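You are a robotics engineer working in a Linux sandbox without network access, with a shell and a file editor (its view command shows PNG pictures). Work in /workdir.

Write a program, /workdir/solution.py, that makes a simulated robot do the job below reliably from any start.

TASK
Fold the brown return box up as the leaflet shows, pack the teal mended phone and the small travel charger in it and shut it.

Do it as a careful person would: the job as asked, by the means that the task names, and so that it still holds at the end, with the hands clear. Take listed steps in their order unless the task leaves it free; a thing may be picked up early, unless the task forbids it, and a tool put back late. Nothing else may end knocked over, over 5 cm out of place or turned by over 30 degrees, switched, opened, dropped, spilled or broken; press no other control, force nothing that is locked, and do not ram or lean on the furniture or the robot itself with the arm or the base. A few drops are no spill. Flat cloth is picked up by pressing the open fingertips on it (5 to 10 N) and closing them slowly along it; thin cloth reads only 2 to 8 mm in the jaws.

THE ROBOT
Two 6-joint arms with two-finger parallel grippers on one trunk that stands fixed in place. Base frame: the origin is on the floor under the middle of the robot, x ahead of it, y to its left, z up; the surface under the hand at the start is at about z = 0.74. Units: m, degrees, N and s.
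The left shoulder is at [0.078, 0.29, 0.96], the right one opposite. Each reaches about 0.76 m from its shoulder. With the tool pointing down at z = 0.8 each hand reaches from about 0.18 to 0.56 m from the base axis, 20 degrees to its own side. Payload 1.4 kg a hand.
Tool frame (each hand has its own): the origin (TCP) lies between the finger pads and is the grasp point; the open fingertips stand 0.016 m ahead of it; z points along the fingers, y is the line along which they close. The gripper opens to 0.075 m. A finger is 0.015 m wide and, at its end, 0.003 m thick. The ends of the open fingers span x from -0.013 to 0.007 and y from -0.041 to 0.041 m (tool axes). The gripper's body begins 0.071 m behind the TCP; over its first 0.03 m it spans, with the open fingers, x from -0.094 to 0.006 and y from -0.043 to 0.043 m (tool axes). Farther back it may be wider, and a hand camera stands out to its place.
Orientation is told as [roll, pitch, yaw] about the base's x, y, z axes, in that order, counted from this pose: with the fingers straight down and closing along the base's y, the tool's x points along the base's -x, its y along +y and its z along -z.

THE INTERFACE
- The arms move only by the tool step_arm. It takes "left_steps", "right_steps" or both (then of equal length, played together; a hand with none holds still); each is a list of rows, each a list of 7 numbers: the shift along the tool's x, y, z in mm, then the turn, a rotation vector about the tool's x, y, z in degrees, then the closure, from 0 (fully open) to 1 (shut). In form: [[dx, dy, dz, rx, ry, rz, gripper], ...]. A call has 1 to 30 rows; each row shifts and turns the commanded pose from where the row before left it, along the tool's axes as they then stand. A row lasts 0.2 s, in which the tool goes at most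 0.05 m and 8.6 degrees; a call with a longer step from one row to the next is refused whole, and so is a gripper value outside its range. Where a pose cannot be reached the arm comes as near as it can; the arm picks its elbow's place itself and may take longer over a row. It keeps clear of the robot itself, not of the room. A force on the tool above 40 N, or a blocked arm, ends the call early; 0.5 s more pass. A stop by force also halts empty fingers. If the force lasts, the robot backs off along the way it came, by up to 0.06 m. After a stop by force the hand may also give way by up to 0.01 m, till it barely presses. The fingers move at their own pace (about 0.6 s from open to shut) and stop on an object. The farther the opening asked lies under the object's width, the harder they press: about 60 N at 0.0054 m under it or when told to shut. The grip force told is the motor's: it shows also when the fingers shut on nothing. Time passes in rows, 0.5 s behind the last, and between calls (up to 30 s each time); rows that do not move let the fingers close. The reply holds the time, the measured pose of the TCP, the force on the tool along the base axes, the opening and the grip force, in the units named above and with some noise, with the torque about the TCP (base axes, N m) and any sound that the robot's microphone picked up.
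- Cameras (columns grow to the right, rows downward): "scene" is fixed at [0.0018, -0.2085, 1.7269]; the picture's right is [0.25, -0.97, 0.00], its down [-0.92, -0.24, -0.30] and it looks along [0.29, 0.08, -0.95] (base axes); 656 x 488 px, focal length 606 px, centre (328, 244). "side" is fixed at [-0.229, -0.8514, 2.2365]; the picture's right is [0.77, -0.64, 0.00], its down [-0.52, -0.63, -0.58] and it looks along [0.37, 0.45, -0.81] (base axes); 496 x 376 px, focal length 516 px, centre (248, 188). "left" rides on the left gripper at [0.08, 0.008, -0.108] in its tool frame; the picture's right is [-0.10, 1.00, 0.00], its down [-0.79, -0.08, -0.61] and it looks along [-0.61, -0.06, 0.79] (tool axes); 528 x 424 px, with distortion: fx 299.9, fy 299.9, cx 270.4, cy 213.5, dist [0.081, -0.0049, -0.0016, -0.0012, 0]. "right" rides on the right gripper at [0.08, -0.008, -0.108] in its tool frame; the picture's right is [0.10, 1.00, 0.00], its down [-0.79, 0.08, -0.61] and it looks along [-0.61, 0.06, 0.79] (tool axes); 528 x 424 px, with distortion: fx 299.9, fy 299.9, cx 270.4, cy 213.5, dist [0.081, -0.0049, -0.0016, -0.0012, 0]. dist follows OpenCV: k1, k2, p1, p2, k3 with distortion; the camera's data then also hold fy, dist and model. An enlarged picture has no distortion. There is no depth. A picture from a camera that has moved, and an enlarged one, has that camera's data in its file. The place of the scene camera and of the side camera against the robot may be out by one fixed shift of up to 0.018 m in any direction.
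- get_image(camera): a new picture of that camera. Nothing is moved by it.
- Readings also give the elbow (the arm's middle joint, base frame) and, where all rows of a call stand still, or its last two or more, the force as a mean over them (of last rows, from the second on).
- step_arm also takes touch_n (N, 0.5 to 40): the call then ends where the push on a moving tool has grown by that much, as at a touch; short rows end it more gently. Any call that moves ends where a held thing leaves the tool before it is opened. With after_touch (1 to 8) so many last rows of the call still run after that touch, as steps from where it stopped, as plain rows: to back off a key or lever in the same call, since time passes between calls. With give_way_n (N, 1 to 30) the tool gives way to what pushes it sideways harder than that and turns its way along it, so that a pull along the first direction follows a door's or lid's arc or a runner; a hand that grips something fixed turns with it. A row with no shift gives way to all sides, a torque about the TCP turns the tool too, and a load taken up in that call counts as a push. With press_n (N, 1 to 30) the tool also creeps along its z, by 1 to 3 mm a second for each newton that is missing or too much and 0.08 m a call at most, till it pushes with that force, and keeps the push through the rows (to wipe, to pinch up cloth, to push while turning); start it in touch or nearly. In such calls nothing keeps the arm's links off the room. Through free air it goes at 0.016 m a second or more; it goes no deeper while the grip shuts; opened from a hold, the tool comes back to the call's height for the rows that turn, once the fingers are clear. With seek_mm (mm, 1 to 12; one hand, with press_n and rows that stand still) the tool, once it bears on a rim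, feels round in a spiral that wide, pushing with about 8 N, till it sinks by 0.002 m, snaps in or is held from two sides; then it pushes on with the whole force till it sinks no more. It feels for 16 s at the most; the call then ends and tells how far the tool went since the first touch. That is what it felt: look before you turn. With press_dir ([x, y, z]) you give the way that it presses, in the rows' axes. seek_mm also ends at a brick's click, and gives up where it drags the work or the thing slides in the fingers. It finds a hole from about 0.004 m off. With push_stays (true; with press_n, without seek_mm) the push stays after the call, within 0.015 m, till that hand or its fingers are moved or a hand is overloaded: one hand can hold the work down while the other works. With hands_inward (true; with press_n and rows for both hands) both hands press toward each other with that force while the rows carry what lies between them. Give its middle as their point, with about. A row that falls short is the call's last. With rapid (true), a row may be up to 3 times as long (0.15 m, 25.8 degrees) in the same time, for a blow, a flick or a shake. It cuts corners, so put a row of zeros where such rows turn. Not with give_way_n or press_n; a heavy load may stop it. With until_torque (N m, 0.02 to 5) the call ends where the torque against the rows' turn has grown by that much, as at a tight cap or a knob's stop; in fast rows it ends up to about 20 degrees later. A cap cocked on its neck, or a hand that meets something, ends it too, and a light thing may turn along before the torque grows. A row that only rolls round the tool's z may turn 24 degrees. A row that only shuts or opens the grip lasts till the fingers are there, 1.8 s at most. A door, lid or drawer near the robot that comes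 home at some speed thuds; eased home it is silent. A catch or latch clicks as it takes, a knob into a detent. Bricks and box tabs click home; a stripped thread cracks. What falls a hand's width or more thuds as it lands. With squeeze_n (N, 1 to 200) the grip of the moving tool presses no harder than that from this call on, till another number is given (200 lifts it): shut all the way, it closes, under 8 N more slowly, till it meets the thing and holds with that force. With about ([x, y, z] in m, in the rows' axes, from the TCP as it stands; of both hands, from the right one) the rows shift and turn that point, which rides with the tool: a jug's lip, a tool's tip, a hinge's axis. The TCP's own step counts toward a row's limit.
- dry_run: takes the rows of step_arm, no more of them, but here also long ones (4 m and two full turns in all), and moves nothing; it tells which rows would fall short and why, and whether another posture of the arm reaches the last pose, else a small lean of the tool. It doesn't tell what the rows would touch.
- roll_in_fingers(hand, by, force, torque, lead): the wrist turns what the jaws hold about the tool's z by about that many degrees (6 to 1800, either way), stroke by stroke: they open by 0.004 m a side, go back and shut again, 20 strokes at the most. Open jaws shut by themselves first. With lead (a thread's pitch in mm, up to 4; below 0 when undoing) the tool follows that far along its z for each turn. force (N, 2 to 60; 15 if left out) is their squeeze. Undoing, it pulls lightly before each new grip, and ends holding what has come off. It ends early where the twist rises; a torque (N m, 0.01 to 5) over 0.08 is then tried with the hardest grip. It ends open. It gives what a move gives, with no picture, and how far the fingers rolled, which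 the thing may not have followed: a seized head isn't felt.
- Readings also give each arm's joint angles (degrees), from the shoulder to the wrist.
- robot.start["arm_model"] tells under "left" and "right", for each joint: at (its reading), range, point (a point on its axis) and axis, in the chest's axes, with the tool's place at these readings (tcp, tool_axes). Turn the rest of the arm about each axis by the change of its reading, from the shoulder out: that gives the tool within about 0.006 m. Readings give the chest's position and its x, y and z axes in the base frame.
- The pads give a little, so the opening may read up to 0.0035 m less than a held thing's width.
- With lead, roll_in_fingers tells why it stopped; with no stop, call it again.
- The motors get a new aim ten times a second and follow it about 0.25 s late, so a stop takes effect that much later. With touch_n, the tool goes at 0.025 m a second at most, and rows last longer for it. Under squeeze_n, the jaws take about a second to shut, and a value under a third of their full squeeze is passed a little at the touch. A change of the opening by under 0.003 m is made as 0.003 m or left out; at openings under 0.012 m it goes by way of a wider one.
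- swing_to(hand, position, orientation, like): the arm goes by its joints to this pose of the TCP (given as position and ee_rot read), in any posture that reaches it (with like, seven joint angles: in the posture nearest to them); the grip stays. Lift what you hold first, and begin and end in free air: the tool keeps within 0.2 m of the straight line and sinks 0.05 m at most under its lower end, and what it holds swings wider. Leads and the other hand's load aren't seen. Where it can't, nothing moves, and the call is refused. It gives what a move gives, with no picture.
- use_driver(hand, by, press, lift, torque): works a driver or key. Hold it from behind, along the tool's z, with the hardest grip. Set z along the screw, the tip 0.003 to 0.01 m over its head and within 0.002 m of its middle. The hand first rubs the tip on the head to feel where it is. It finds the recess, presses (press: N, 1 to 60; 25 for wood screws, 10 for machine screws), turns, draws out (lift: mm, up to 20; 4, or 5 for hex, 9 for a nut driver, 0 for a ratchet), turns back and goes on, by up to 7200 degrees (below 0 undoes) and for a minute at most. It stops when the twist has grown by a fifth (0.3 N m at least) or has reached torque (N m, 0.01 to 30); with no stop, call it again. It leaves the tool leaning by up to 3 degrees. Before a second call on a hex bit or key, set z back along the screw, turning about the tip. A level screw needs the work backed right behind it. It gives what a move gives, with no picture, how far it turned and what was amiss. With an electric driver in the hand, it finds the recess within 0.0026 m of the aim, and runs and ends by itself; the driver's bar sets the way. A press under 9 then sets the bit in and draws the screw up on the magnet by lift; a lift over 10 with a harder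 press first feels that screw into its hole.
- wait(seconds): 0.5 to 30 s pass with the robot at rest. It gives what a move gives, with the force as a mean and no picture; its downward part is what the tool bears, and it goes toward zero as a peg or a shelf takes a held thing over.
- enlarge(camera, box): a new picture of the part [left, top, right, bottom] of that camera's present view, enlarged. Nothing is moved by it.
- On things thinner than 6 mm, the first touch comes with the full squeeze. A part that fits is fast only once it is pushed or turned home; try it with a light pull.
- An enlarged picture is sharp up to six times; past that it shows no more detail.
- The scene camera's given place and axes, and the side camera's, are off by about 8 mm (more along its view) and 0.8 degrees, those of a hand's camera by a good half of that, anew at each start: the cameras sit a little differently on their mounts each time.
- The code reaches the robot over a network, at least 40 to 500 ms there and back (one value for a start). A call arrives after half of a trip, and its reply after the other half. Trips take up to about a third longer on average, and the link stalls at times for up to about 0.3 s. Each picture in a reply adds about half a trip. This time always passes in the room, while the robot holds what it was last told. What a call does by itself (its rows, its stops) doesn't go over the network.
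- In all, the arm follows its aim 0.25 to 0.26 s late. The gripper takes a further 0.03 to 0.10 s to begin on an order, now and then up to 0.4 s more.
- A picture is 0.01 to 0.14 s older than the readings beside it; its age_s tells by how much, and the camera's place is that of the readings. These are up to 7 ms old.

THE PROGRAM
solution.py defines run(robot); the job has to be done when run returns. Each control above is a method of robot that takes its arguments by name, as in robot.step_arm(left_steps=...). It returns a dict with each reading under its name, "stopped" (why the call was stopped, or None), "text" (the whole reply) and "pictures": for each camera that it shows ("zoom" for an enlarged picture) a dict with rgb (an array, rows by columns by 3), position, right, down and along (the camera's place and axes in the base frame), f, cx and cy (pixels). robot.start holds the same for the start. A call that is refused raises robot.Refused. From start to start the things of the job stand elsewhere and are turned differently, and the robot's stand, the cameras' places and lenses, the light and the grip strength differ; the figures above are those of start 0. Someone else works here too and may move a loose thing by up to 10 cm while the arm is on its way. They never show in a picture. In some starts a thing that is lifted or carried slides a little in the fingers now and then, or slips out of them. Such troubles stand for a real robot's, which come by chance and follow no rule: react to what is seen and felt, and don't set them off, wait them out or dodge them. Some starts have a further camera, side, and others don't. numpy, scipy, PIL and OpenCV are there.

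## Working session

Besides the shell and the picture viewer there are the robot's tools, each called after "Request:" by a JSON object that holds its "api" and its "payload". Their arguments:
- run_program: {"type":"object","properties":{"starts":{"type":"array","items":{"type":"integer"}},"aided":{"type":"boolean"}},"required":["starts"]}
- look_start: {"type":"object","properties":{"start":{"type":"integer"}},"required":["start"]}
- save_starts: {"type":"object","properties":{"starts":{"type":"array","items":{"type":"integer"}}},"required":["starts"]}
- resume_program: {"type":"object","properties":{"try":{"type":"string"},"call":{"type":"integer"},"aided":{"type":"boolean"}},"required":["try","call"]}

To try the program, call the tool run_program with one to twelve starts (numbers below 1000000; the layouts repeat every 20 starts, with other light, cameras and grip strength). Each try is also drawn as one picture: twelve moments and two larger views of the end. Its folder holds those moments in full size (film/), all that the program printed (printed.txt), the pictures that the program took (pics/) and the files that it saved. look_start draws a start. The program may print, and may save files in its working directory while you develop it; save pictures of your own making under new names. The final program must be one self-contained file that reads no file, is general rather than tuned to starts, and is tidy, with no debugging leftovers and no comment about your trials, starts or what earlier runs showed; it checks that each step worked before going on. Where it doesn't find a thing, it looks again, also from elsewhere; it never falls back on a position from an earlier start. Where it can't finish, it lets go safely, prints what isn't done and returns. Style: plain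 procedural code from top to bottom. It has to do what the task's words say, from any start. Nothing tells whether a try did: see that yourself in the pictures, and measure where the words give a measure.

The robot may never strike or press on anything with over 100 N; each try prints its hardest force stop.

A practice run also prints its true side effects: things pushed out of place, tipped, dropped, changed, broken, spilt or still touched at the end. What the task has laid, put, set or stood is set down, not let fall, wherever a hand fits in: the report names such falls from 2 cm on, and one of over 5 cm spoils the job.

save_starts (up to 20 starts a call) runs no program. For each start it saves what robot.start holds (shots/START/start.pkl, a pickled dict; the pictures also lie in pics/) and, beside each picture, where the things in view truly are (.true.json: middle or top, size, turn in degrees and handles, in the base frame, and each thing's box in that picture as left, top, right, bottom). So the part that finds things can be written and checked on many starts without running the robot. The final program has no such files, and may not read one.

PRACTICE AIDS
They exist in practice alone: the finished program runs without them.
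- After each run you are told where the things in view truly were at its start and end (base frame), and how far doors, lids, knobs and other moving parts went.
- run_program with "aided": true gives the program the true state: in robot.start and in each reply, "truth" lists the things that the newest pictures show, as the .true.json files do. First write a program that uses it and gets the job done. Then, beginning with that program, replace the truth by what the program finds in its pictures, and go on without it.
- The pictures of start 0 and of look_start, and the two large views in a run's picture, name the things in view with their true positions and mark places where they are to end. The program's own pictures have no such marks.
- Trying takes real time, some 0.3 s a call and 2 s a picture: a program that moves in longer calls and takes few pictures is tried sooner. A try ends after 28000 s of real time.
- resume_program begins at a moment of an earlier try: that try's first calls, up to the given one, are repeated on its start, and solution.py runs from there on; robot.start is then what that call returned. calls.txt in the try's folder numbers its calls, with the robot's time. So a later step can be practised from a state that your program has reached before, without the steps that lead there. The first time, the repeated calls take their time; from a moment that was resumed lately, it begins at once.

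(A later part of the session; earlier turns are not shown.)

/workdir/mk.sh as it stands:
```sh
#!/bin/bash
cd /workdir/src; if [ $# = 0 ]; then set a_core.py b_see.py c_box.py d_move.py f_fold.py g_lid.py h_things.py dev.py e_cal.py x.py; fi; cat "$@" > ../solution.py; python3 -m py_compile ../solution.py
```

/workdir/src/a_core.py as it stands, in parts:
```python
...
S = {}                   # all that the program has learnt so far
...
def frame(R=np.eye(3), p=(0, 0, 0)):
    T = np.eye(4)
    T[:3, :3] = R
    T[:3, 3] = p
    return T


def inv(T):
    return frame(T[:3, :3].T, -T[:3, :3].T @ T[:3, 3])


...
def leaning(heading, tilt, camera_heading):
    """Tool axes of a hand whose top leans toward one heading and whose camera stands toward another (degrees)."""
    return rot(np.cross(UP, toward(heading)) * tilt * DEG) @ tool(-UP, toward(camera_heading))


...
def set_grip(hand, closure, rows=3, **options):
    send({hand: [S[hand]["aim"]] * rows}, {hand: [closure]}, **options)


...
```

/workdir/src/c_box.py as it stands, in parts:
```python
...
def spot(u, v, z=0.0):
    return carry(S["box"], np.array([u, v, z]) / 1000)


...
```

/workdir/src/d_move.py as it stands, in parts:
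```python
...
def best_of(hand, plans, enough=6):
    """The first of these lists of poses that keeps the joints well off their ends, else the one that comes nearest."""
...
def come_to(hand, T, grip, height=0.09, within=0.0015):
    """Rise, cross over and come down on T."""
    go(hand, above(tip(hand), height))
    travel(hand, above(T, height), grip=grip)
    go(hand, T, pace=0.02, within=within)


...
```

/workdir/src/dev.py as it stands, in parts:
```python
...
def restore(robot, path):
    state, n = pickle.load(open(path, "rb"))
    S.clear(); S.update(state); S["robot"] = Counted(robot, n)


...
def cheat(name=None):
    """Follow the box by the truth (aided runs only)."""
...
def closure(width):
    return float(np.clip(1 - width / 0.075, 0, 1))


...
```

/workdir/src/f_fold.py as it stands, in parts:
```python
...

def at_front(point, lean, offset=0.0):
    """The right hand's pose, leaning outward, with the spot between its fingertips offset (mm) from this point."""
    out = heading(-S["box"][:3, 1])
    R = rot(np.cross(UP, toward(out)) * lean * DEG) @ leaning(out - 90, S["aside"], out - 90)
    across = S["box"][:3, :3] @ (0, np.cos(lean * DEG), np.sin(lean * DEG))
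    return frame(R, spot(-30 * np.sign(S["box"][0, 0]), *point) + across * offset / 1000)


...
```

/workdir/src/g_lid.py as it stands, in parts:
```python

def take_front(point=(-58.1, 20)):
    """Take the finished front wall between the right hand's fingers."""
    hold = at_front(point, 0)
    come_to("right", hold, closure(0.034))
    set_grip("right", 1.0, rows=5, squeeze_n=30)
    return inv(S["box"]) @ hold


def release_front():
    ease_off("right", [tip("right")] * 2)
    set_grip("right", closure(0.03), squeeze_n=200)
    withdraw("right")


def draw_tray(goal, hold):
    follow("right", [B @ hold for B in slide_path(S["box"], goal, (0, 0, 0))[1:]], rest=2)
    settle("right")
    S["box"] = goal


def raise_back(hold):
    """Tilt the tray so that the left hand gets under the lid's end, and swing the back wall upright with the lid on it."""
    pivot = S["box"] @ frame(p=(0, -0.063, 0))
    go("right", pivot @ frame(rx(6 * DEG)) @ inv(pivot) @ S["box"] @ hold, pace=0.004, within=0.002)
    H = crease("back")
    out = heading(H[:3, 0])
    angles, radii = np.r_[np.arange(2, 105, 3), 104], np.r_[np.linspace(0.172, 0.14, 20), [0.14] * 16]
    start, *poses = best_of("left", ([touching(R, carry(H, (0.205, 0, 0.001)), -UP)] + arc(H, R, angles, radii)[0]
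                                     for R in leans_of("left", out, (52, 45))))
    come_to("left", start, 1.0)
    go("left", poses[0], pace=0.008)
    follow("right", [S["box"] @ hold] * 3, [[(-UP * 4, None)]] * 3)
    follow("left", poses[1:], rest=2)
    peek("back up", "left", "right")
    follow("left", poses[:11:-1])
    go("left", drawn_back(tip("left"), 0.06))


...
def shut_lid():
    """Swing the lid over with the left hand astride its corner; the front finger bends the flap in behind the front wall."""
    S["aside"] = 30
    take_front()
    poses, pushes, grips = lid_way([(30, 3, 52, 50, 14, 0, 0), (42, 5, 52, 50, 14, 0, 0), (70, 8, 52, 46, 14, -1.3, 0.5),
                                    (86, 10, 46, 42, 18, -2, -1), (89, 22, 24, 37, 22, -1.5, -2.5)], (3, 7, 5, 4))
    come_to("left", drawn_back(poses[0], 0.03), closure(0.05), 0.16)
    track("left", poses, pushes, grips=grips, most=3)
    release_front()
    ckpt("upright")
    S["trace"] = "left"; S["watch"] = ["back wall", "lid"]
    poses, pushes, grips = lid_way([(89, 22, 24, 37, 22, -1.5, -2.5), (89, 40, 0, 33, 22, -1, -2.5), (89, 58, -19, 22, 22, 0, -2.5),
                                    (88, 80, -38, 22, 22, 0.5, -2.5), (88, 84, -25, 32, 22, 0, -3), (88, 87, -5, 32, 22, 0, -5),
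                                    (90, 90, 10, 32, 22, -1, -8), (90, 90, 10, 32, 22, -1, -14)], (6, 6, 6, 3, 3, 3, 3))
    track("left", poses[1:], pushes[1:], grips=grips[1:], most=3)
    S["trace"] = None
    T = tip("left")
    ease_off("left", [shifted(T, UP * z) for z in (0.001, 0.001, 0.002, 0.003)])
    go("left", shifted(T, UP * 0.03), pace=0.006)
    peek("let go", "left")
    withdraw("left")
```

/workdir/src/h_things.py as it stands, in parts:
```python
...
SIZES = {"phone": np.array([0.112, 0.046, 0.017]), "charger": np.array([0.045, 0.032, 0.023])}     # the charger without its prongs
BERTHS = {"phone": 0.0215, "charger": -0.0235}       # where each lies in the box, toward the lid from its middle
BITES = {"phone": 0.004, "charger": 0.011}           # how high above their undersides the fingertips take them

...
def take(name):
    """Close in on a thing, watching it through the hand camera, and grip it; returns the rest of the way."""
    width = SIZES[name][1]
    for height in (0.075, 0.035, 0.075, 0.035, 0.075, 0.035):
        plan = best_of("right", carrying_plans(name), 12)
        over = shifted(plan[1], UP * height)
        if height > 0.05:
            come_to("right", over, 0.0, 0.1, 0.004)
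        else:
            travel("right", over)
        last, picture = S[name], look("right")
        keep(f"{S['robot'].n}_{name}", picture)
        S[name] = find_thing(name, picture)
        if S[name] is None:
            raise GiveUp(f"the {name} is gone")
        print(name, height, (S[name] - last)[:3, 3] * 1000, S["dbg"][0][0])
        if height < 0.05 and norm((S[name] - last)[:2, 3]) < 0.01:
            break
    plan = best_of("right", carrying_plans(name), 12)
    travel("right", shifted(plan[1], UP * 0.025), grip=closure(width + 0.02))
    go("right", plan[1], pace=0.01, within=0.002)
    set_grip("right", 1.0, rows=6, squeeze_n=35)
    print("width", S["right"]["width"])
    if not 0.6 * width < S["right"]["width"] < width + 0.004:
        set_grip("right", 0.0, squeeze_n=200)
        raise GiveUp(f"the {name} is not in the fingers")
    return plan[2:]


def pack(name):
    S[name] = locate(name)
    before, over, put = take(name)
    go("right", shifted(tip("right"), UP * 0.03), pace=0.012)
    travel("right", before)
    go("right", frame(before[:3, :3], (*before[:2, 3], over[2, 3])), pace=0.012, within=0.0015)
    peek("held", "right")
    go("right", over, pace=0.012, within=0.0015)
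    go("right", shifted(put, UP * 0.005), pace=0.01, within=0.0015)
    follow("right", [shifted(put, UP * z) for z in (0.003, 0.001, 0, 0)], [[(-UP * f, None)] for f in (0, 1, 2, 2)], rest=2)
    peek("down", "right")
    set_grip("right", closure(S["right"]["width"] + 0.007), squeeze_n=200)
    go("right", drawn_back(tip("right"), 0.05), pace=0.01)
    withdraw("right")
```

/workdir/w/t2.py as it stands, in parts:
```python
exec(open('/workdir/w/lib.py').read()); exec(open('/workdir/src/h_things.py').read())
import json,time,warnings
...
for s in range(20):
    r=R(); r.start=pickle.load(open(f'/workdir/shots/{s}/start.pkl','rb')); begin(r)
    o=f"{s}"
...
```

View /workdir/w/m.png

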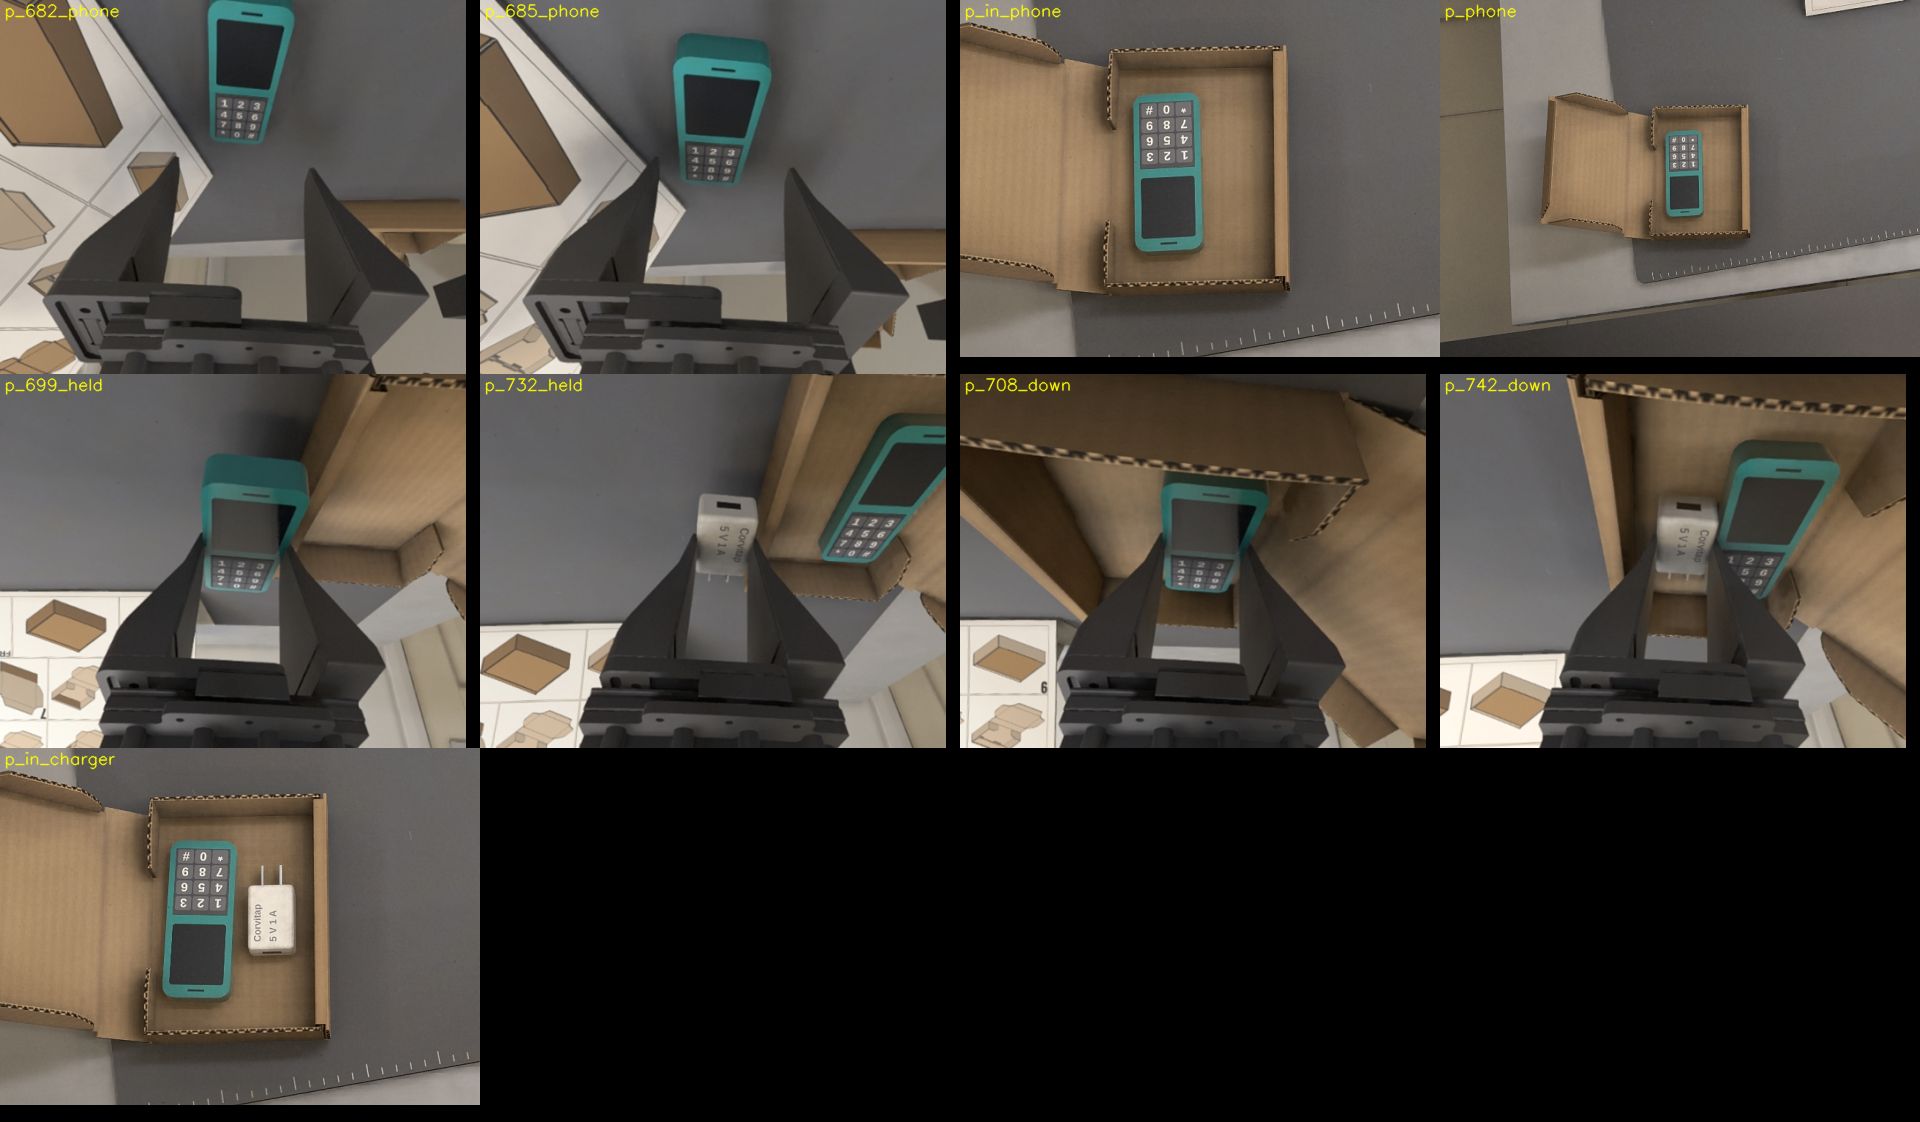

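```bash
cd /workdir && python3 - <<'EOF'
s=open('src/f_fold.py').read()
s=s.replace('''def at_front(point, lean, offset=0.0):''','''def at_front(point, lean, offset=0.0, along=-30):''').replace("spot(-30 * np.sign(S[\"box\"][0, 0]), *point)","spot(along * np.sign(S[\"box\"][0, 0]), *point)")
open('src/f_fold.py','w').write(s)
s=open('src/g_lid.py').read()
a=s.index("def take_front"); b=s.index("def release_front")
s=s[:a]+'''def take_front(height=20):
    """Take the finished front wall between the right hand's fingers."""
    hold, = best_of("right", ([S["box"] @ frame(leaning(180, aside, 180), (along, -0.0581, height / 1000))]
                              for along in (0, 0.03, -0.03) for aside in (15, 25, 35, 0)), 12)
    come_to("right", hold, closure(0.026))
    set_grip("right", 1.0, rows=5, squeeze_n=30)
    return inv(S["box"]) @ hold


'''+s[b:]
s=s.replace('''    S["aside"] = 30
    take_front()''','''    take_front(26)''').replace('set_grip("right", closure(0.03), squeeze_n=200)','set_grip("right", closure(0.022), squeeze_n=200)')
a=s.index("def draw_tray"); b=s.index("def raise_back")
s=s[:a]+s[b:]
open('src/g_lid.py','w').write(s)
s=open('src/h_things.py').read()
s=s.replace('"phone": 0.0215, "charger": -0.0235','"phone": 0.0225, "charger": -0.025').replace('"charger": 0.011}','"charger": 0.012}').replace('["width"] + 0.007','["width"] + 0.006')
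s=s.replace("(0.075, 0.035, 0.075, 0.035, 0.075, 0.035)","(0.06, 0.03) * 3")
open('src/h_things.py','w').write(s)
EOF
cat > src/x.py <<'EOF'


def run(robot):
    restore(robot, "/workdir/runs/076_start6/ck_packed.pkl")
    shut_lid()
    cheat("shut")
EOF
./mk.sh; sed -i 's/begin(r)$/begin(r); S["box"]=lying(2,2,0)/' w/t2.py; python3 w/t2.py | cut -d'|' -f1,2
```

```text
0 |scene p:-10,17,0° m-0.5 c:-13,-16,-1° m-0.2/2.4 
1 |scene p:8,4,-0° m-0.1 c:-17,-6,0° m-0.5/0.9 
2 |scene p:6,19,-1° m-0.2 c:2,17,-1° m-0.4/0.8 
3 |scene p:none(vis) c:none(vis) 
4 |scene p:16,12,-0° m-0.3 c:13,-4,0° m-0.4/0.4 
5 |scene p:6,9,-0° m-0.2 c:-16,-3,-1° m-0.5/0.7 
6 |scene p:-7,10,0° m-0.4 c:-10,-12,-2° m-0.5/1.4 
7 |scene p:-14,5,-1° m-0.4 c:-20,2,-2° m0.2/1.1 
8 |scene p:-5,4,-0° m-0.4 c:-1,-4,-1° m-0.4/1.3 
9 |scene p:13,-3,-0° m-0.2 c:5,8,-1° m-0.3/0.4 
10 |scene p:14,-4,1° m-0.3 c:none(vis) 
11 |scene p:-3,-12,0° m-0.6 c:-4,-10,1° m-0.6/0.8 
12 |scene p:2,10,0° m-0.3 c:-19,2,-0° m-0.6/0.6 
13 |scene p:none(vis) c:23,-95,-85° m0.0/0.7 
14 |scene p:-5,13,0° m-0.6 c:4,-9,-0° m0.2/0.7 
15 |scene p:none(vis) c:-81,13,65° m0.1/0.9 
16 |scene p:18,4,1° m-0.0 c:none(vis) 
17 |scene p:-13,-5,0° m-0.1 c:-22,2,2° m-0.5/1.2 
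18 |scene p:none(vis) c:none(vis) 
19 |scene p:4,10,-1° m-0.7 c:3,-4,-0° m-0.5/0.7 
0.06297969818115234
```

Request:
{"api": "resume_program", "payload": {"try": "076_start6", "call": 748, "aided": true}}

```text
start 6: the program crashed; ended at 1096 s after 21 calls; force stops 0; side effects: return box front is still touched; return box inner is still touched; return box lid is still touched; return box flap is still touched; picture: runs/077_start6/film.png
truly, at the start (base frame, m): brown return box middle [0.405, 0.143, 0.747], turned -92.0 degrees; teal mended phone middle [0.484, -0.181, 0.754], turned -107.0 degrees; brown return box inside top [0.407, 0.143, 0.749], turned -92.0 degrees; small travel charger middle [0.29, -0.237, 0.757], turned 96.0 degrees; brown return box left front ear middle [0.327, 0.247, 0.747], turned to -0.0 degrees (shut 90.0, open 0.0); brown return box left side middle [0.409, 0.244, 0.747], turned to -0.0 degrees (shut 90.0, open 0.0); brown return box inner wall middle [0.278, 0.148, 0.747], turned to 0.0 degrees (shut 90.0, open 0.0); brown return box left back ear middle [0.489, 0.241, 0.747], turned to 0.0 degrees (shut 90.0, open 0.0); brown return box wall top middle [0.301, 0.147, 0.747], turned to 0.0 degrees (shut 90.0, open 0.0); brown return box front wall middle [0.324, 0.146, 0.747], turned to -0.0 degrees (shut 90.0, open 0.0)
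truly, at the end (base frame, m): brown return box middle [0.34, 0.111, 0.748], turned -7.0 degrees; teal mended phone middle [0.343, 0.133, 0.758], turned 175.0 degrees; brown return box inside top [0.34, 0.113, 0.749], turned -7.0 degrees; small travel charger middle [0.342, 0.085, 0.761], turned -6.0 degrees; brown return box wall top middle [0.333, 0.053, 0.787], turned to 90.8 degrees (shut 90.0, open 0.0); brown return box lid flap middle [0.343, 0.133, 0.897], turned to 78.3 degrees (shut 90.0, open 0.0); brown return box front wall middle [0.333, 0.049, 0.768], turned to 89.4 degrees (shut 90.0, open 0.0); brown return box inner wall middle [0.334, 0.056, 0.768], turned to 89.9 degrees (shut 90.0, open 0.0); brown return box left front ear middle [0.276, 0.059, 0.768], turned to 89.5 degrees (shut 90.0, open 0.0); brown return box lid middle [0.346, 0.16, 0.842], turned to 13.2 degrees (shut 90.0, open 0.0); brown return box right lid wing middle [0.42, 0.137, 0.841], turned to 90.2 degrees (shut 90.0, open 0.0); brown return box left side middle [0.259, 0.12, 0.768], turned to 89.2 degrees (shut 90.0, open 0.0); brown return box left lid wing middle [0.268, 0.155, 0.841], turned to 93.7 degrees (shut 90.0, open 0.0); brown return box right side middle [0.421, 0.102, 0.767], turned to 89.2 degrees (shut 90.0, open 0.0); brown return box back wall middle [0.347, 0.172, 0.767], turned to 89.6 degrees (shut 90.0, open 0.0); brown return box left back ear middle [0.287, 0.176, 0.767], turned to 89.6 degrees (shut 90.0, open 0.0)
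truly, parts that move: brown return box left front ear turns from 90 (shut) to 0 (open) degrees: -0 at the start, -0 to 89.5 on the way, 89.5 at the end; brown return box left side turns from 90 (shut) to 0 (open) degrees: -0 at the start, -0 to 89.2 on the way, 89.2 at the end; brown return box inner wall turns from 90 (shut) to 0 (open) degrees: 0 at the start, 0 to 89.9 on the way, 89.9 at the end; brown return box left back ear turns from 90 (shut) to 0 (open) degrees: 0 at the start, 0 to 89.6 on the way, 89.6 at the end; brown return box wall top turns from 90 (shut) to 0 (open) degrees: 0 at the start, 0 to 91.1 on the way, 90.8 at the end; brown return box front wall turns from 90 (shut) to 0 (open) degrees: -0 at the start, -0 to 89.4 on the way, 89.4 at the end; brown return box lid flap turns from 90 (shut) to 0 (open) degrees: 75.5 at the start, 75.5 to 99.3 on the way, 78.3 at the end; brown return box left lid wing turns from 90 (shut) to 0 (open) degrees: 93.7 at the start, 93.7 to 93.7 on the way, 93.7 at the end
SHORT ['left hand out of reach, approached as far as the arm can: row 1 (row 1: the arm would meet the other arm; short by 0.006 m and 4.0 degrees)']
Traceback (most recent call last):
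  File "solution.py", line 1588, in run
    shut_lid()
    ~~~~~~~~^^
  File "solution.py", line 1296, in shut_lid
    track("left", poses, pushes, grips=grips, most=3)
    ~~~~~^^^^^^^^^^^^^^^^^^^^^^^^^^^^^^^^^^^^^^^^^^^^
  File "solution.py", line 306, in track
    send({hand: [a + extra for a in part]}, None if grips is None else {hand: grips[i:i + piece][-len(part):]})
    ~~~~^^^^^^^^^^^^^^^^^^^^^^^^^^^^^^^^^^^^^^^^^^^^^^^^^^^^^^^^^^^^^^^^^^^^^^^^^^^^^^^^^^^^^^^^^^^^^^^^^^^^^^^
  File "solution.py", line 259, in send
    raise GiveUp("a hand could not get to its place")
<run_path>.GiveUp: a hand could not get to its place
```

```bash
cd /workdir && python3 - <<'EOF'
s=open('src/g_lid.py').read()
s=s.replace("(86, 10, 46, 42, 18, -2, -1), (89, 22, 24, 37, 22, -1.5, -2.5)]","(86, 10, 50, 40, 18, -2, -1), (89, 17, 42, 35, 22, -1.5, -3)]")
s=s.replace("[(89, 22, 24, 37, 22, -1.5, -2.5), (89, 40, 0, 33, 22, -1, -2.5)","[(89, 17, 42, 35, 22, -1.5, -3), (89, 40, 0, 35, 22, -1, -2.5)").replace("(6, 6, 6, 3, 3, 3, 3)","(9, 6, 6, 3, 3, 3, 3)")
open('src/g_lid.py','w').write(s)
EOF
./mk.sh
```

```text
(no output)
```

Request:
{"api": "resume_program", "payload": {"try": "076_start6", "call": 748, "aided": true}}

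```text
start 6: the program ran to its end; ended at 1128 s after 53 calls; force stops 0; side effects: none; picture: runs/078_start6/film.png
truly, at the start (base frame, m): brown return box middle [0.405, 0.143, 0.747], turned -92.0 degrees; teal mended phone middle [0.484, -0.181, 0.754], turned -107.0 degrees; brown return box inside top [0.407, 0.143, 0.749], turned -92.0 degrees; small travel charger middle [0.29, -0.237, 0.757], turned 96.0 degrees; brown return box left front ear middle [0.327, 0.247, 0.747], turned to -0.0 degrees (shut 90.0, open 0.0); brown return box left side middle [0.409, 0.244, 0.747], turned to -0.0 degrees (shut 90.0, open 0.0); brown return box inner wall middle [0.278, 0.148, 0.747], turned to 0.0 degrees (shut 90.0, open 0.0); brown return box left back ear middle [0.489, 0.241, 0.747], turned to 0.0 degrees (shut 90.0, open 0.0); brown return box wall top middle [0.301, 0.147, 0.747], turned to 0.0 degrees (shut 90.0, open 0.0); brown return box front wall middle [0.324, 0.146, 0.747], turned to -0.0 degrees (shut 90.0, open 0.0)
truly, at the end (base frame, m): brown return box middle [0.343, 0.119, 0.747], turned -6.0 degrees; teal mended phone middle [0.346, 0.14, 0.757], turned 175.0 degrees; brown return box inside top [0.343, 0.12, 0.749], turned -6.0 degrees; brown return box left back ear middle [0.29, 0.183, 0.767], turned to 89.2 degrees (shut 90.0, open 0.0); brown return box back wall middle [0.35, 0.181, 0.767], turned to 86.7 degrees (shut 90.0, open 0.0); brown return box left lid wing middle [0.268, 0.131, 0.772], turned to 92.9 degrees (shut 90.0, open 0.0); brown return box left side middle [0.262, 0.127, 0.767], turned to 89.5 degrees (shut 90.0, open 0.0); brown return box lid middle [0.344, 0.126, 0.787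], turned to 93.2 degrees (shut 90.0, open 0.0); brown return box right back ear middle [0.408, 0.171, 0.767], turned to 89.2 degrees (shut 90.0, open 0.0)
truly, parts that move: brown return box left front ear turns from 90 (shut) to 0 (open) degrees: -0 at the start, -0 to 89.5 on the way, 89.5 at the end; brown return box left side turns from 90 (shut) to 0 (open) degrees: -0 at the start, -0 to 89.5 on the way, 89.5 at the end; brown return box inner wall turns from 90 (shut) to 0 (open) degrees: 0 at the start, 0 to 89.8 on the way, 89.6 at the end; brown return box left back ear turns from 90 (shut) to 0 (open) degrees: 0 at the start, 0 to 91.2 on the way, 89.2 at the end; brown return box wall top turns from 90 (shut) to 0 (open) degrees: 0 at the start, 0 to 91.1 on the way, 89.4 at the end; brown return box front wall turns from 90 (shut) to 0 (open) degrees: -0 at the start, -0 to 89.5 on the way, 89.2 at the end; brown return box lid flap turns from 90 (shut) to 0 (open) degrees: 75.5 at the start, 75.5 to 115 on the way, 86 at the end; brown return box left lid wing turns from 90 (shut) to 0 (open) degrees: 93.7 at the start, 92.9 to 93.7 on the way, 92.9 at the end
== ckpt upright call 773 t=1103.8
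w36 [  5.5   7.3 128.4] [-4.5 -4.2 -4.2] F [0.1 0.5 0.9] flap 81, lid 24, Rwing 90, Lwing 94, back 91
w35 [  5.9  -3.3 121.8] [-4.1 -2.1 -1.4] F [-2.4  0.9  1. ] flap 87, lid 30, Rwing 90, Lwing 94, back 91
w36 [  7.5 -15.2 111.5] [-2.5 -3.2 -0.4] F [-2.6  0.7  1.8] flap 90, lid 38, Rwing 90, Lwing 94, back 91
w29 [  8.9 -23.2 100.7] [-1.1 -4.   0.8] F [-1.4  1.3  0.9] flap 99, lid 47, Rwing 90, Lwing 94, back 91
w20 [ 10.  -30.   87.4] [ 0.  -5.4  0.1] F [-2.9 -0.1  1.3] flap 115, lid 58, Rwing 90, Lwing 94, back 89
w21 [ 10.3 -32.7  69.3] [ 0.3 -0.9 -1.5] F [-3.8  0.3  1. ] flap 113, lid 75, Rwing 90, Lwing 94, back 84
w21 [ 12.5 -36.3  51.8] [ 2.5 -0.5 -1.4] F [-2.3  0.7  0.4] flap 105, lid 84, Rwing 90, Lwing 93, back 86
w33 [ 13.1 -31.8  49.7] [ 3.1 11.   2.9] F [ 1.9 -3.5  0.9] flap 90, lid 84, Rwing 90, Lwing 93, back 86
w33 [  8.4 -31.8  44.1] [-1.6 13.2 -3.3] F [ 1.3 -0.3  0.4] flap 89, lid 90, Rwing 90, Lwing 93, back 87
w33 [  4.5 -36.6  37.5] [-5.5 10.  -6.1] F [1.3 0.1 4. ] flap 86, lid 94, Lwing 93, Rwing 90, back 89
w33 [  4.5 -37.4  37.4] [-5.5  9.2 -6.2] F [1.5 0.7 7. ] flap 86, lid 94, Lwing 93, Rwing 90, back 90
let go ltip [  4.8 -38.   65.2] w 32.6 F [-0.5  0.1 -1.6] box [0.343, 0.119, 0.747] -6.0 tilt 0 | top 89, flap 86, inner 90, lid 93, front 89, Lfront ear 90, Lwing 93, Rwing 90, Lside 90, Rside 90, back 87, Lback ear 89 
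shut box [0.343, 0.119, 0.747] -6.0 tilt 0 | Lback ear 89, back 87, Lwing 93, Lside 90, lid 93, Rback ear 89
```

```bash
cd /workdir && python3 - <<'EOF'
for r in ("049","052","053","054"):
    s=open(f'runs/{r}_start6/solution.py').read()
    print("=====",r); print(s[s.index('def run(robot)'):][:2600])
    print(''.join(l[:170]+'\n' for l in open(f'runs/{r}_start6/printed.txt').read().splitlines()[:42]))
EOF
```

```text
===== 049
def run(robot):
    restore(robot, "/workdir/runs/029_start6/ck_ears.pkl")
    S["watch"] = ["front", "top", "inner", "side"]
    hold_upright(far_side(), (35, 30))
    S["trace"] = "right"
    raise_front()
    T = S["right"]["goal"]
    let_go()
    trace("right", T)
    push_side("left side")
    trace("right", T); tell()
    ckpt("pushed")
    close_front()
    tell()
    ease_off("right", [tip("right")] * 2)
    set_grip("right", closure(0.03), squeeze_n=200)
    go("right", drawn_back(tip("right"), 0.05), pace=0.01)
    for hand in HANDS: withdraw(hand)
    cheat("front")
    snap("front2", .12)
    ckpt("front")

under rtip [ -32.9 -133.6   -1.8] w 0.0 F [-0.7 -2.8  1.4] box [0.346, 0.147, 0.755] 2.0 tilt 5 | Rback ear 79, Rside 89, Lfront ear 84, back 1, Rfront ear 79, lid 1, Lsi
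w0 [ -31.  -124.9   18.2] [-1.   2.5  1.5] F [-0.3 -1.2 -2.6] Rside 90, inner 9, top 11, front 16, Lfront ear 84, Rfront ear 80, Lside 66
w0 [ -30.3 -119.3   31. ] [-0.3  1.4  0.2] F [-0.2 -1.4 -4.2] Rside 89, inner 9, top 11, front 25, Lfront ear 84, Rfront ear 82, Lside 66
w0 [ -28.  -109.8   46.8] [2.  1.3 4.1] F [-0.4 -3.4 -3.1] Rside 92, inner 7, top 9, front 38, Lfront ear 84, Rfront ear 88, Lside 66
w11 [ -27.8 -101.5   51.5] [2.2 2.1 3.4] F [-1.6 -2.4 -2.8] Rside 92, inner 6, top 7, Lfront ear 84, front 53, Rfront ear 88, Lside 66
w27 [-29.6 -96.7  49.3] [0.4 0.2 0.1] F [ 0.1 -2.  -2.5] Rside 91, inner 6, top 7, Lfront ear 84, front 64, Rfront ear 88, Lside 66
w44 [-30.4 -89.3  48.8] [-0.4  0.5  1. ] F [-2.2 -2.7  1. ] Rside 90, inner 5, top 6, Lfront ear 84, front 77, Rfront ear 89, Lside 66
w44 [-30.6 -68.7  53.3] [-0.6  6.   4.1] F [-1.  -3.9  2.5] Rside 90, inner 9, top 11, Lfront ear 93, front 91, Rfront ear 90, Lside 66
w44 [-31.7 -71.9  49.1] [-1.7 -2.3 -0.6] F [-1.4 -6.   5.8] Rside 90, inner 10, top 14, Lfront ear 95, front 91, Rfront ear 98, Lside 66
w44 [-31.3 -65.2  46.2] [-1.3 -0.3 -2.2] F [-1.7 -3.8  6. ] Rside 90, top 35, inner 11, Lfront ear 103, front 92, Rfront ear 107, Lside 66
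w44 [-30.8 -61.1  42.9] [-0.8  0.1 -2.8] F [-0.8 -3.   6.5] Rside 90, top 55, Lfront ear 116, inner 11, front 92, Rfront ear 107, Lside 69
== ckpt level call 296 t=438.0
w44 [-31.  -60.8  42.7] [-1.   0.4 -3. ] F [-0.9 -3.5  7. ] top 58, Lfront ear 116, inner 10, front 91, Rside 90, Lside 70, Rfront ear 99
w44 [-29.4 -58.7  41.5] [ 0.6  2.5 -4.1] F [ 0.3 -0.4  5. ] top 63, Lfront ear 91, inner 8, Lside 92, front 91, Rfront ear 96, Rside 84
 box [0.351, 0.147, 0.747] 0.0 tilt 0 | Lback ear 50, top 63, Lfront ear 91, inner 8, Lside 92, front 91, Rfront ear 96, Lwing 1, Rside 84, Rback ear 79 
== ckpt pushed call 306 t=451.4
w44 [-29.8 -57.4  37.9] [ 0.2 -0.  -1.9] F [-0.6 -3.7  7.3] top 68, Lfront ear 91, inner 15, front 90, Lside 92, Rfront ear 97, Rside 85
w44 [-29.3 -58.1  32.7] [ 0.7 -2.4  0. ] F [ 0.5 -4.3 11.2] Lfront ear 91, top 70, front 90, inner 35, Lside 92, Rfront ear 96, Rside 85
w44 [-33.2 -55.5  19.8] [ -3.2   0.1 -12.8] F [ 0.8 -0.8  4.7] Lfront ear 89, top 96, front 87, inner 35, Lside 90, Rfront ear 90, Rside 90
== ckpt capped call 314 t=457.6
w44 [-33.8 -55.3  14.9] [ -3.8   1.  -14.2] F [-0.  -0.8  4.9] Lfront ear 90, top 97, front 88, inner 40, Lside 90, Rfront ear 90, Rside 90
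w44 [-35.5 -56.8  15.9] [ -5.5  -0.5 -13.3] F [-1.2  0.1  3.4] Lfront ear 89, top 97, front 88, inner 38, Lside 90, Rfront ear 89, Rside 90
w44 [-35.3 -57.4  16. ] [ -5.3  -1.1 -13.1] F [-0.2  0.8  4.2] Lfront ear 89, top 97, front 88, inner 38, Lside 90, Rfront ear 89, Rside 90
w44 [-35.3 -58.   15.8] [ -5.3  -1.7 -13.3] F [0.2 1.9 3.9] Lfront ear 89, top 97, front 88, inner 38, Lside 90, Rfront ear 89, Rside 90
w44 [-35.1 -59.5  15.8] [ -5.1  -3.2 -13.3] F [0.2 1.8 2.9] Lfront ear 89, top 97, front 88, inner 38, Lside 90, Rfront ear 89, Rside 90
w44 [-36.8 -64.2  17. ] [-6.8 -6.4 -8.6] F [-1.4  0.3  3.3] Lfront ear 89, top 97, front 87, inner 37, Lside 90, Rfront ear 89, Rside 90
w44 [-36.6 -64.4  17.2] [-6.6 -6.6 -8.4] F [-2.9 -0.4  3. ] Lfront ear 89, top 97, front 88, inner 37, Lside 90, Rfront ear 89, Rside 90
w44 [-36.  -63.7  17.4] [-6.  -5.8 -8.2] F [-1.6  0.1  4.6] Lfront ear 89, top 97, front 88, inner 37, Lside 90, Rfront ear 89, Rside 90
w44 [-35.3 -63.1  17.5] [-5.3 -5.3 -8.1] F [-2.6 -1.2  4.4] Lfront ear 89, top 97, front 88, inner 37, Lside 90, Rfront ear 89, Rside 90
w44 [-34.8 -62.9  17.3] [-4.8 -5.1 -8.3] F [-2.5 -0.9  4.1] Lfront ear 89, top 97, front 88, inner 37, Lside 90, Rfront ear 89, Rside 90
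w44 [-28.5 -60.5  12.5] [ 1.5 -0.2 -9.8] F [-2.4 -0.   3.1] Lfront ear 89, top 97, inner 38, front 88, Lside 90, Rfront ear 89, Rside 90
w44 [-28.5 -62.9  12.9] [ 1.5 -2.7 -9.4] F [-0.9  0.   4. ] Lfront ear 89, top 97, inner 38, front 88, Lside 90, Rfront ear 89, Rside 90
w44 [-29.1 -63.9  13.6] [ 0.9 -3.7 -8.8] F [-1.1  0.1  2.7] Lfront ear 89, top 97, inner 38, front 88, Lside 90, Rfront ear 89, Rside 90
w44 [-29.  -64.7  13.6] [ 1.  -4.4 -8.8] F [0.  0.5 3.7] Lfront ear 89, top 97, inner 39, front 88, Lside 90, Rfront ear 89, Rside 90
w44 [-29.3 -65.1  13.3] [ 0.7 -4.8 -9. ] F [ 0.6 -1.2  3.7] Lfront ear 89, top 97, inner 39, front 88, Lside 90, Rfront ear 89, Rside 90
== ckpt sloped call 344 t=474.6
w24 [-35.  -68.4   5.6] [ -5.  -17.3 -16.6] F [-0.  -3.9  4.2] Lfront ear 89, inner 60, front 89, top 96, Lside 90, Rfront ear 89, Rside 90
STOP stopped in row 3 (right hand): the held thing left the tool; the commanded pose is now the measured one
w17 [-35.  -65.2   5.8] [ -5.   -7.1 -10.2] F [ 0.5 -0.7  0.2] Lfront ear 90, inner 91, front 90, top 76, Lside 88, Rfront ear 90, Rside 88
STOP stopped in row 3 (right hand): the held thing left the tool; the commanded pose is now the measured one
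w13 [-34.2 -64.4   6. ] [ -4.2  -6.3 -10. ] F [-0.6 -0.8  0.4] Lfront ear 90, inner 102, front 90, top 71, Lside 88, Rfront ear 90, Rside 88
w9 [-34.2 -64.4   6.1] [-4.2 -6.3 -9.9] F [-0.2 -1.9  0. ] Lfront ear 90, inner 110, front 90, top 70, Lside 88, Rfront ear 90, Rside 88

===== 052
def run(robot):
    restore(robot, "/workdir/runs/051_start6/ck_pressed.pkl")
    S["watch"] = ["front", "top", "inner", "side"]
    S["trace"] = "right"
    T = tip("right")
    for f in (6, 10, 14, 18):
        follow("right", [T] * 2, [[(-UP * f, None)]] * 2, rest=1)
        print(extra())
        trace("right", T)
    P = S["left"]["goal"]
    for f in (30, 34):
        follow("left", [P] * 2, [[(-UP * f, None)]] * 2, rest=1)
        print(extra())
        trace("left", P)
    ckpt("pressed")
    unpin("left")
    trace("left", P)
    ease_off("right", [tip("right")] * 2)
    trace("right", T)
    set_grip("right", closure(0.02), squeeze_n=200)
    trace("right", T)

['heard: click, click']
['heard: click, click']
w9 [-33.3 -62.5   6. ] [-0.5  0.3 -0.7] F [-0.5  0.5  4.5] Lfront ear 90, Rfront ear 90, inner 100, front 90, top 80, Rside 88, Lside 88
[]
w9 [-33.1 -62.3   5.9] [-0.3  0.4 -0.7] F [1.1 1.4 7.9] Lfront ear 90, Rfront ear 90, inner 99, front 90, top 82, Rside 88, Lside 88
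[]
w9 [-32.8 -63.6   5.2] [ 0.  -0.9 -1.5] F [ 1.5  0.8 12.2] Lfront ear 90, Rfront ear 90, inner 98, front 90, top 83, Rside 89, Lside 89
[]
w9 [-33.3 -64.2   4.2] [-0.4 -1.4 -2.4] F [-0.8  0.1 11.7] Lfront ear 90, Rfront ear 90, inner 96, front 90, top 85, Rside 89, Lside 89
[]
w0 [ 49.7 -59.6  34.5] [ -2.3   3.4 -10.4] F [ 0.2 -1.7 27.8] Lfront ear 90, Rfront ear 90, inner 94, front 90, top 86, Rside 89, Lside 89
[]
w0 [ 51.5 -59.6  34.9] [ -0.5   3.4 -10. ] F [-2.1 -1.6 32.8] Lfront ear 90, Rfront ear 90, inner 92, front 90, top 89, Rside 89, Lside 89
== ckpt pressed call 390 t=514.8
w0 [ 46.6 -59.4  42.2] [-5.4  3.6 -2.8] F [ 2.5 -1.5 -1. ] Lfront ear 90, Rfront ear 90, inner 92, front 90, top 89, Rside 89, Lside 89
w9 [-33.  -62.9   1.9] [-0.2 -0.2 -4.8] F [ 0.2  0.7 -1.2] Lfront ear 90, Rfront ear 90, inner 92, front 90, top 89, Rside 89, Lside 89
w20 [-32.7 -63.    2.2] [ 0.1 -0.3 -4.5] F [ 1.7  2.3 -0.8] Lfront ear 90, Rfront ear 90, front 89, inner 91, top 88, Rside 89, Lside 89

===== 053
def run(robot):
    restore(robot, "/workdir/runs/052_start6/ck_pressed.pkl")
    S["robot"].n = 397
    note(robot.start)
    for h in HANDS: swing(h, above(tip(h), 0.1)) 
    for h in HANDS: withdraw(h)
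    cheat("locked")
    ckpt("locked")
    print(S["edge"][:3, 3], inv(S["box"]) @ S["edge"])
    goal = station(0, 0.36, 0.2)
    S["aside"] = 15
    hold = at_front((-58.1, 20), 0)
    come_to("right", hold, closure(0.03))
    set_grip("right", 1.0, rows=5, squeeze_n=30)
    D = goal @ inv(S["box"])
    go("right", D @ hold, pace=0.01, within=0.002)
    set_grip("right", closure(0.03), rows=3, squeeze_n=200)
    withdraw("right")
    cheat("moved")
    name = "flap"
    H = crease(name)
    out = heading(H[:3, 0])
    pin("right", carry(H, (-0.075, 0, CARD / 2)), leans_of("right", out + 180, (40, 48, 30)))
    R = leaning(out, 50, out + 90)
    table = [touching(R, carry(H, (r, 0, -CARD / 2 - 0.006)), -UP) for r in (0.046, 0.040, 0.034, 0.029, 0.025, 0.023)]
    come_to("left", shifted(table[0], UP * 0.004), 1.0)
    follow("left", [shifted(table[0], UP * 0.001)] + table, [[(-UP * 0.5 - H[:3, 0] * f, None)] for f in (0, 0, 0.5, 1, 1, 2, 2)], rest=1)
    peek("under", "left")
    ckpt("under")
    S["trace"] = "left"; S["watch"] = ["flap", "lid", "back wall"]
    fold_over("left", name, R, 0.023, 178)
    unpin("right")
    for hand in HANDS:
        withdraw(hand)
    cheat("flap")
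    ckpt("flap")

Traceback (most recent call last):
  File "solution.py", line 1315, in run
    for h in HANDS: swing(h, above(tip(h), 0.1))
                    ~~~~~^^^^^^^^^^^^^^^^^^^^^^^
  File "solution.py", line 204, in swing
    note(S["robot"].swing_to(hand=hand, position=pose[:3, 3].tolist(), orientation=angles.tolist()))
         ~~~~~~~~~~~~~~~~~~~^^^^^^^^^^^^^^^^^^^^^^^^^^^^^^^^^^^^^^^^^^^^^^^^^^^^^^^^^^^^^^^^^^^^^^^
  File "solution.py", line 1160, in call
    self.last = getattr(self.robot, name)(**kw)
                ~~~~~~~~~~~~~~~~~~~~~~~~~^^^^^^
Refused: it found no way there; nothing moved

===== 054
def run(robot):
    restore(robot, "/workdir/runs/052_start6/ck_pressed.pkl")
    unpin("left")
    ease_off("right", [tip("right")] * 2)
    set_grip("right", closure(0.025), squeeze_n=200)
    for h in HANDS: withdraw(h)
    cheat("locked")
    ckpt("locked")
    print(S["edge"][:3, 3], inv(S["box"]) @ S["edge"])
    goal = station(0, 0.36, 0.2)
    S["aside"] = 15
    hold = at_front((-58.1, 20), 0)
    come_to("right", hold, closure(0.03))
    set_grip("right", 1.0, rows=5, squeeze_n=30)
    D = goal @ inv(S["box"])
    go("right", D @ hold, pace=0.01, within=0.002)
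    set_grip("right", closure(0.03), rows=3, squeeze_n=200)
    withdraw("right")
    cheat("moved")
    name = "flap"
    H = crease(name)
    out = heading(H[:3, 0])
    pin("right", carry(H, (-0.075, 0, CARD / 2)), leans_of("right", out + 180, (40, 48, 30)))
    R = leaning(out, 50, out + 90)
    table = [touching(R, carry(H, (r, 0, -CARD / 2 - 0.006)), -UP) for r in (0.046, 0.040, 0.034, 0.029, 0.025, 0.023)]
    come_to("left", shifted(table[0], UP * 0.004), 1.0)
    follow("left", [shifted(table[0], UP * 0.001)] + table, [[(-UP * 0.5 - H[:3, 0] * f, None)] for f in (0, 0, 0.5, 1, 1, 2, 2)], rest=1)
    peek("under", "left")
    ckpt("under")
    S["trace"] = "left"; S["watch"] = ["flap", "lid", "back wall"]
    fold_over("left", name, R, 0.023, 178)
    unpin("right")
    for hand in HANDS:
        withdraw(hand)
    cheat("flap")
    ckpt("flap")

locked box [0.347, 0.14, 0.748] 2.0 tilt 0 | Lwing 1, Lback ear 50, Rback ear 79, Lside 89, Rside 89, Lfront ear 90, top 88, inner 91 
== ckpt locked call 399 t=529.9
[0.4 0.2 0.7] [[ 1.  -0.   0.   0. ]
 [ 0.   1.   0.   0.1]
 [ 0.   0.   1.  -0. ]
 [ 0.   0.   0.   1. ]]
moved box [0.364, 0.013, 0.748] 2.0 tilt 0 | Lwing 1, Lback ear 50 
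under ltip [  0.8 242.   -7.3] w 0.0 F [2.  8.7 4.2] box [0.364, 0.014, 0.747] 2.0 tilt 0 | Lback ear 50, Rback ear 79, Lwing 1, Rside 89, Lside 89, inner 92, top 87, fro
== ckpt under call 425 t=575.0
w0 [  0.5 240.6   1.5] [ 0.5  4.4 -3.6] F [ 0.5  8.2 -4.6] flap 14
w0 [  0.5 236.8  10.5] [ 0.5  2.6 -0.3] F [ 1.2  8.3 -2.7] flap 32
w0 [ -2.3 226.1  15.6] [-2.3 -4.6 -0.1] F [ 2.4  6.  -3.4] flap 56
w0 [ -2.6 223.8  16.5] [-2.6 -2.1 -3.1] F [ 1.9  6.3 -2.8] flap 62
w0 [ -2.3 218.2  18.8] [-2.3 -1.8 -3.4] F [ 2.2  6.2 -2.1] flap 78
w0 [ -2.7 210.8  22.7] [-2.7 -2.8 -0.4] F [1. 5. 0.] flap 99
w0 [ -0.7 205.5  22.6] [-0.7 -1.6  0.5] F [ 1.4  3.7 -0.2] flap 109
w0 [  2.7 202.2  19.9] [2.7 1.1 0.5] F [0.3 4.3 2.3] flap 119
w0 [  3.  194.7  15. ] [ 3.  -2.  -0.6] F [-0.   2.1  4.6] flap 141
w0 [  2.8 192.3   9.5] [ 2.8 -1.2 -1.7] F [1.9 0.3 5.3] flap 156
w0 [  1.  192.2   3.1] [ 1.   0.8 -3. ] F [ 1.8 -0.6  4.4] flap 172
w0 [  1.  192.5   2.6] [ 1.   1.8 -0.6] F [2.  3.6 8.8] flap 172
flap peak ltip [  1.  192.5   2.6] w 0.0 F [1.9 3.7 8.8] box [0.365, 0.013, 0.747] 3.0 tilt 0 | flap 172, Lback ear 50, Rback ear 79, Lwing 1, Rside 89, Lside 89, inner 9
done ltip [ -3.3 256.5  36.8] w 0.0 F [ 0.2 -0.9 -1.1] box [0.365, 0.013, 0.747] 3.0 tilt 0 | flap 96, Lback ear 50, Rback ear 79, Lwing 1, Rside 89, Lside 89, inner 92, 
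flap box [0.365, 0.013, 0.747] 3.0 tilt 0 | flap 96, Lwing 1, Lback ear 50 
== ckpt flap call 460 t=611.3
```

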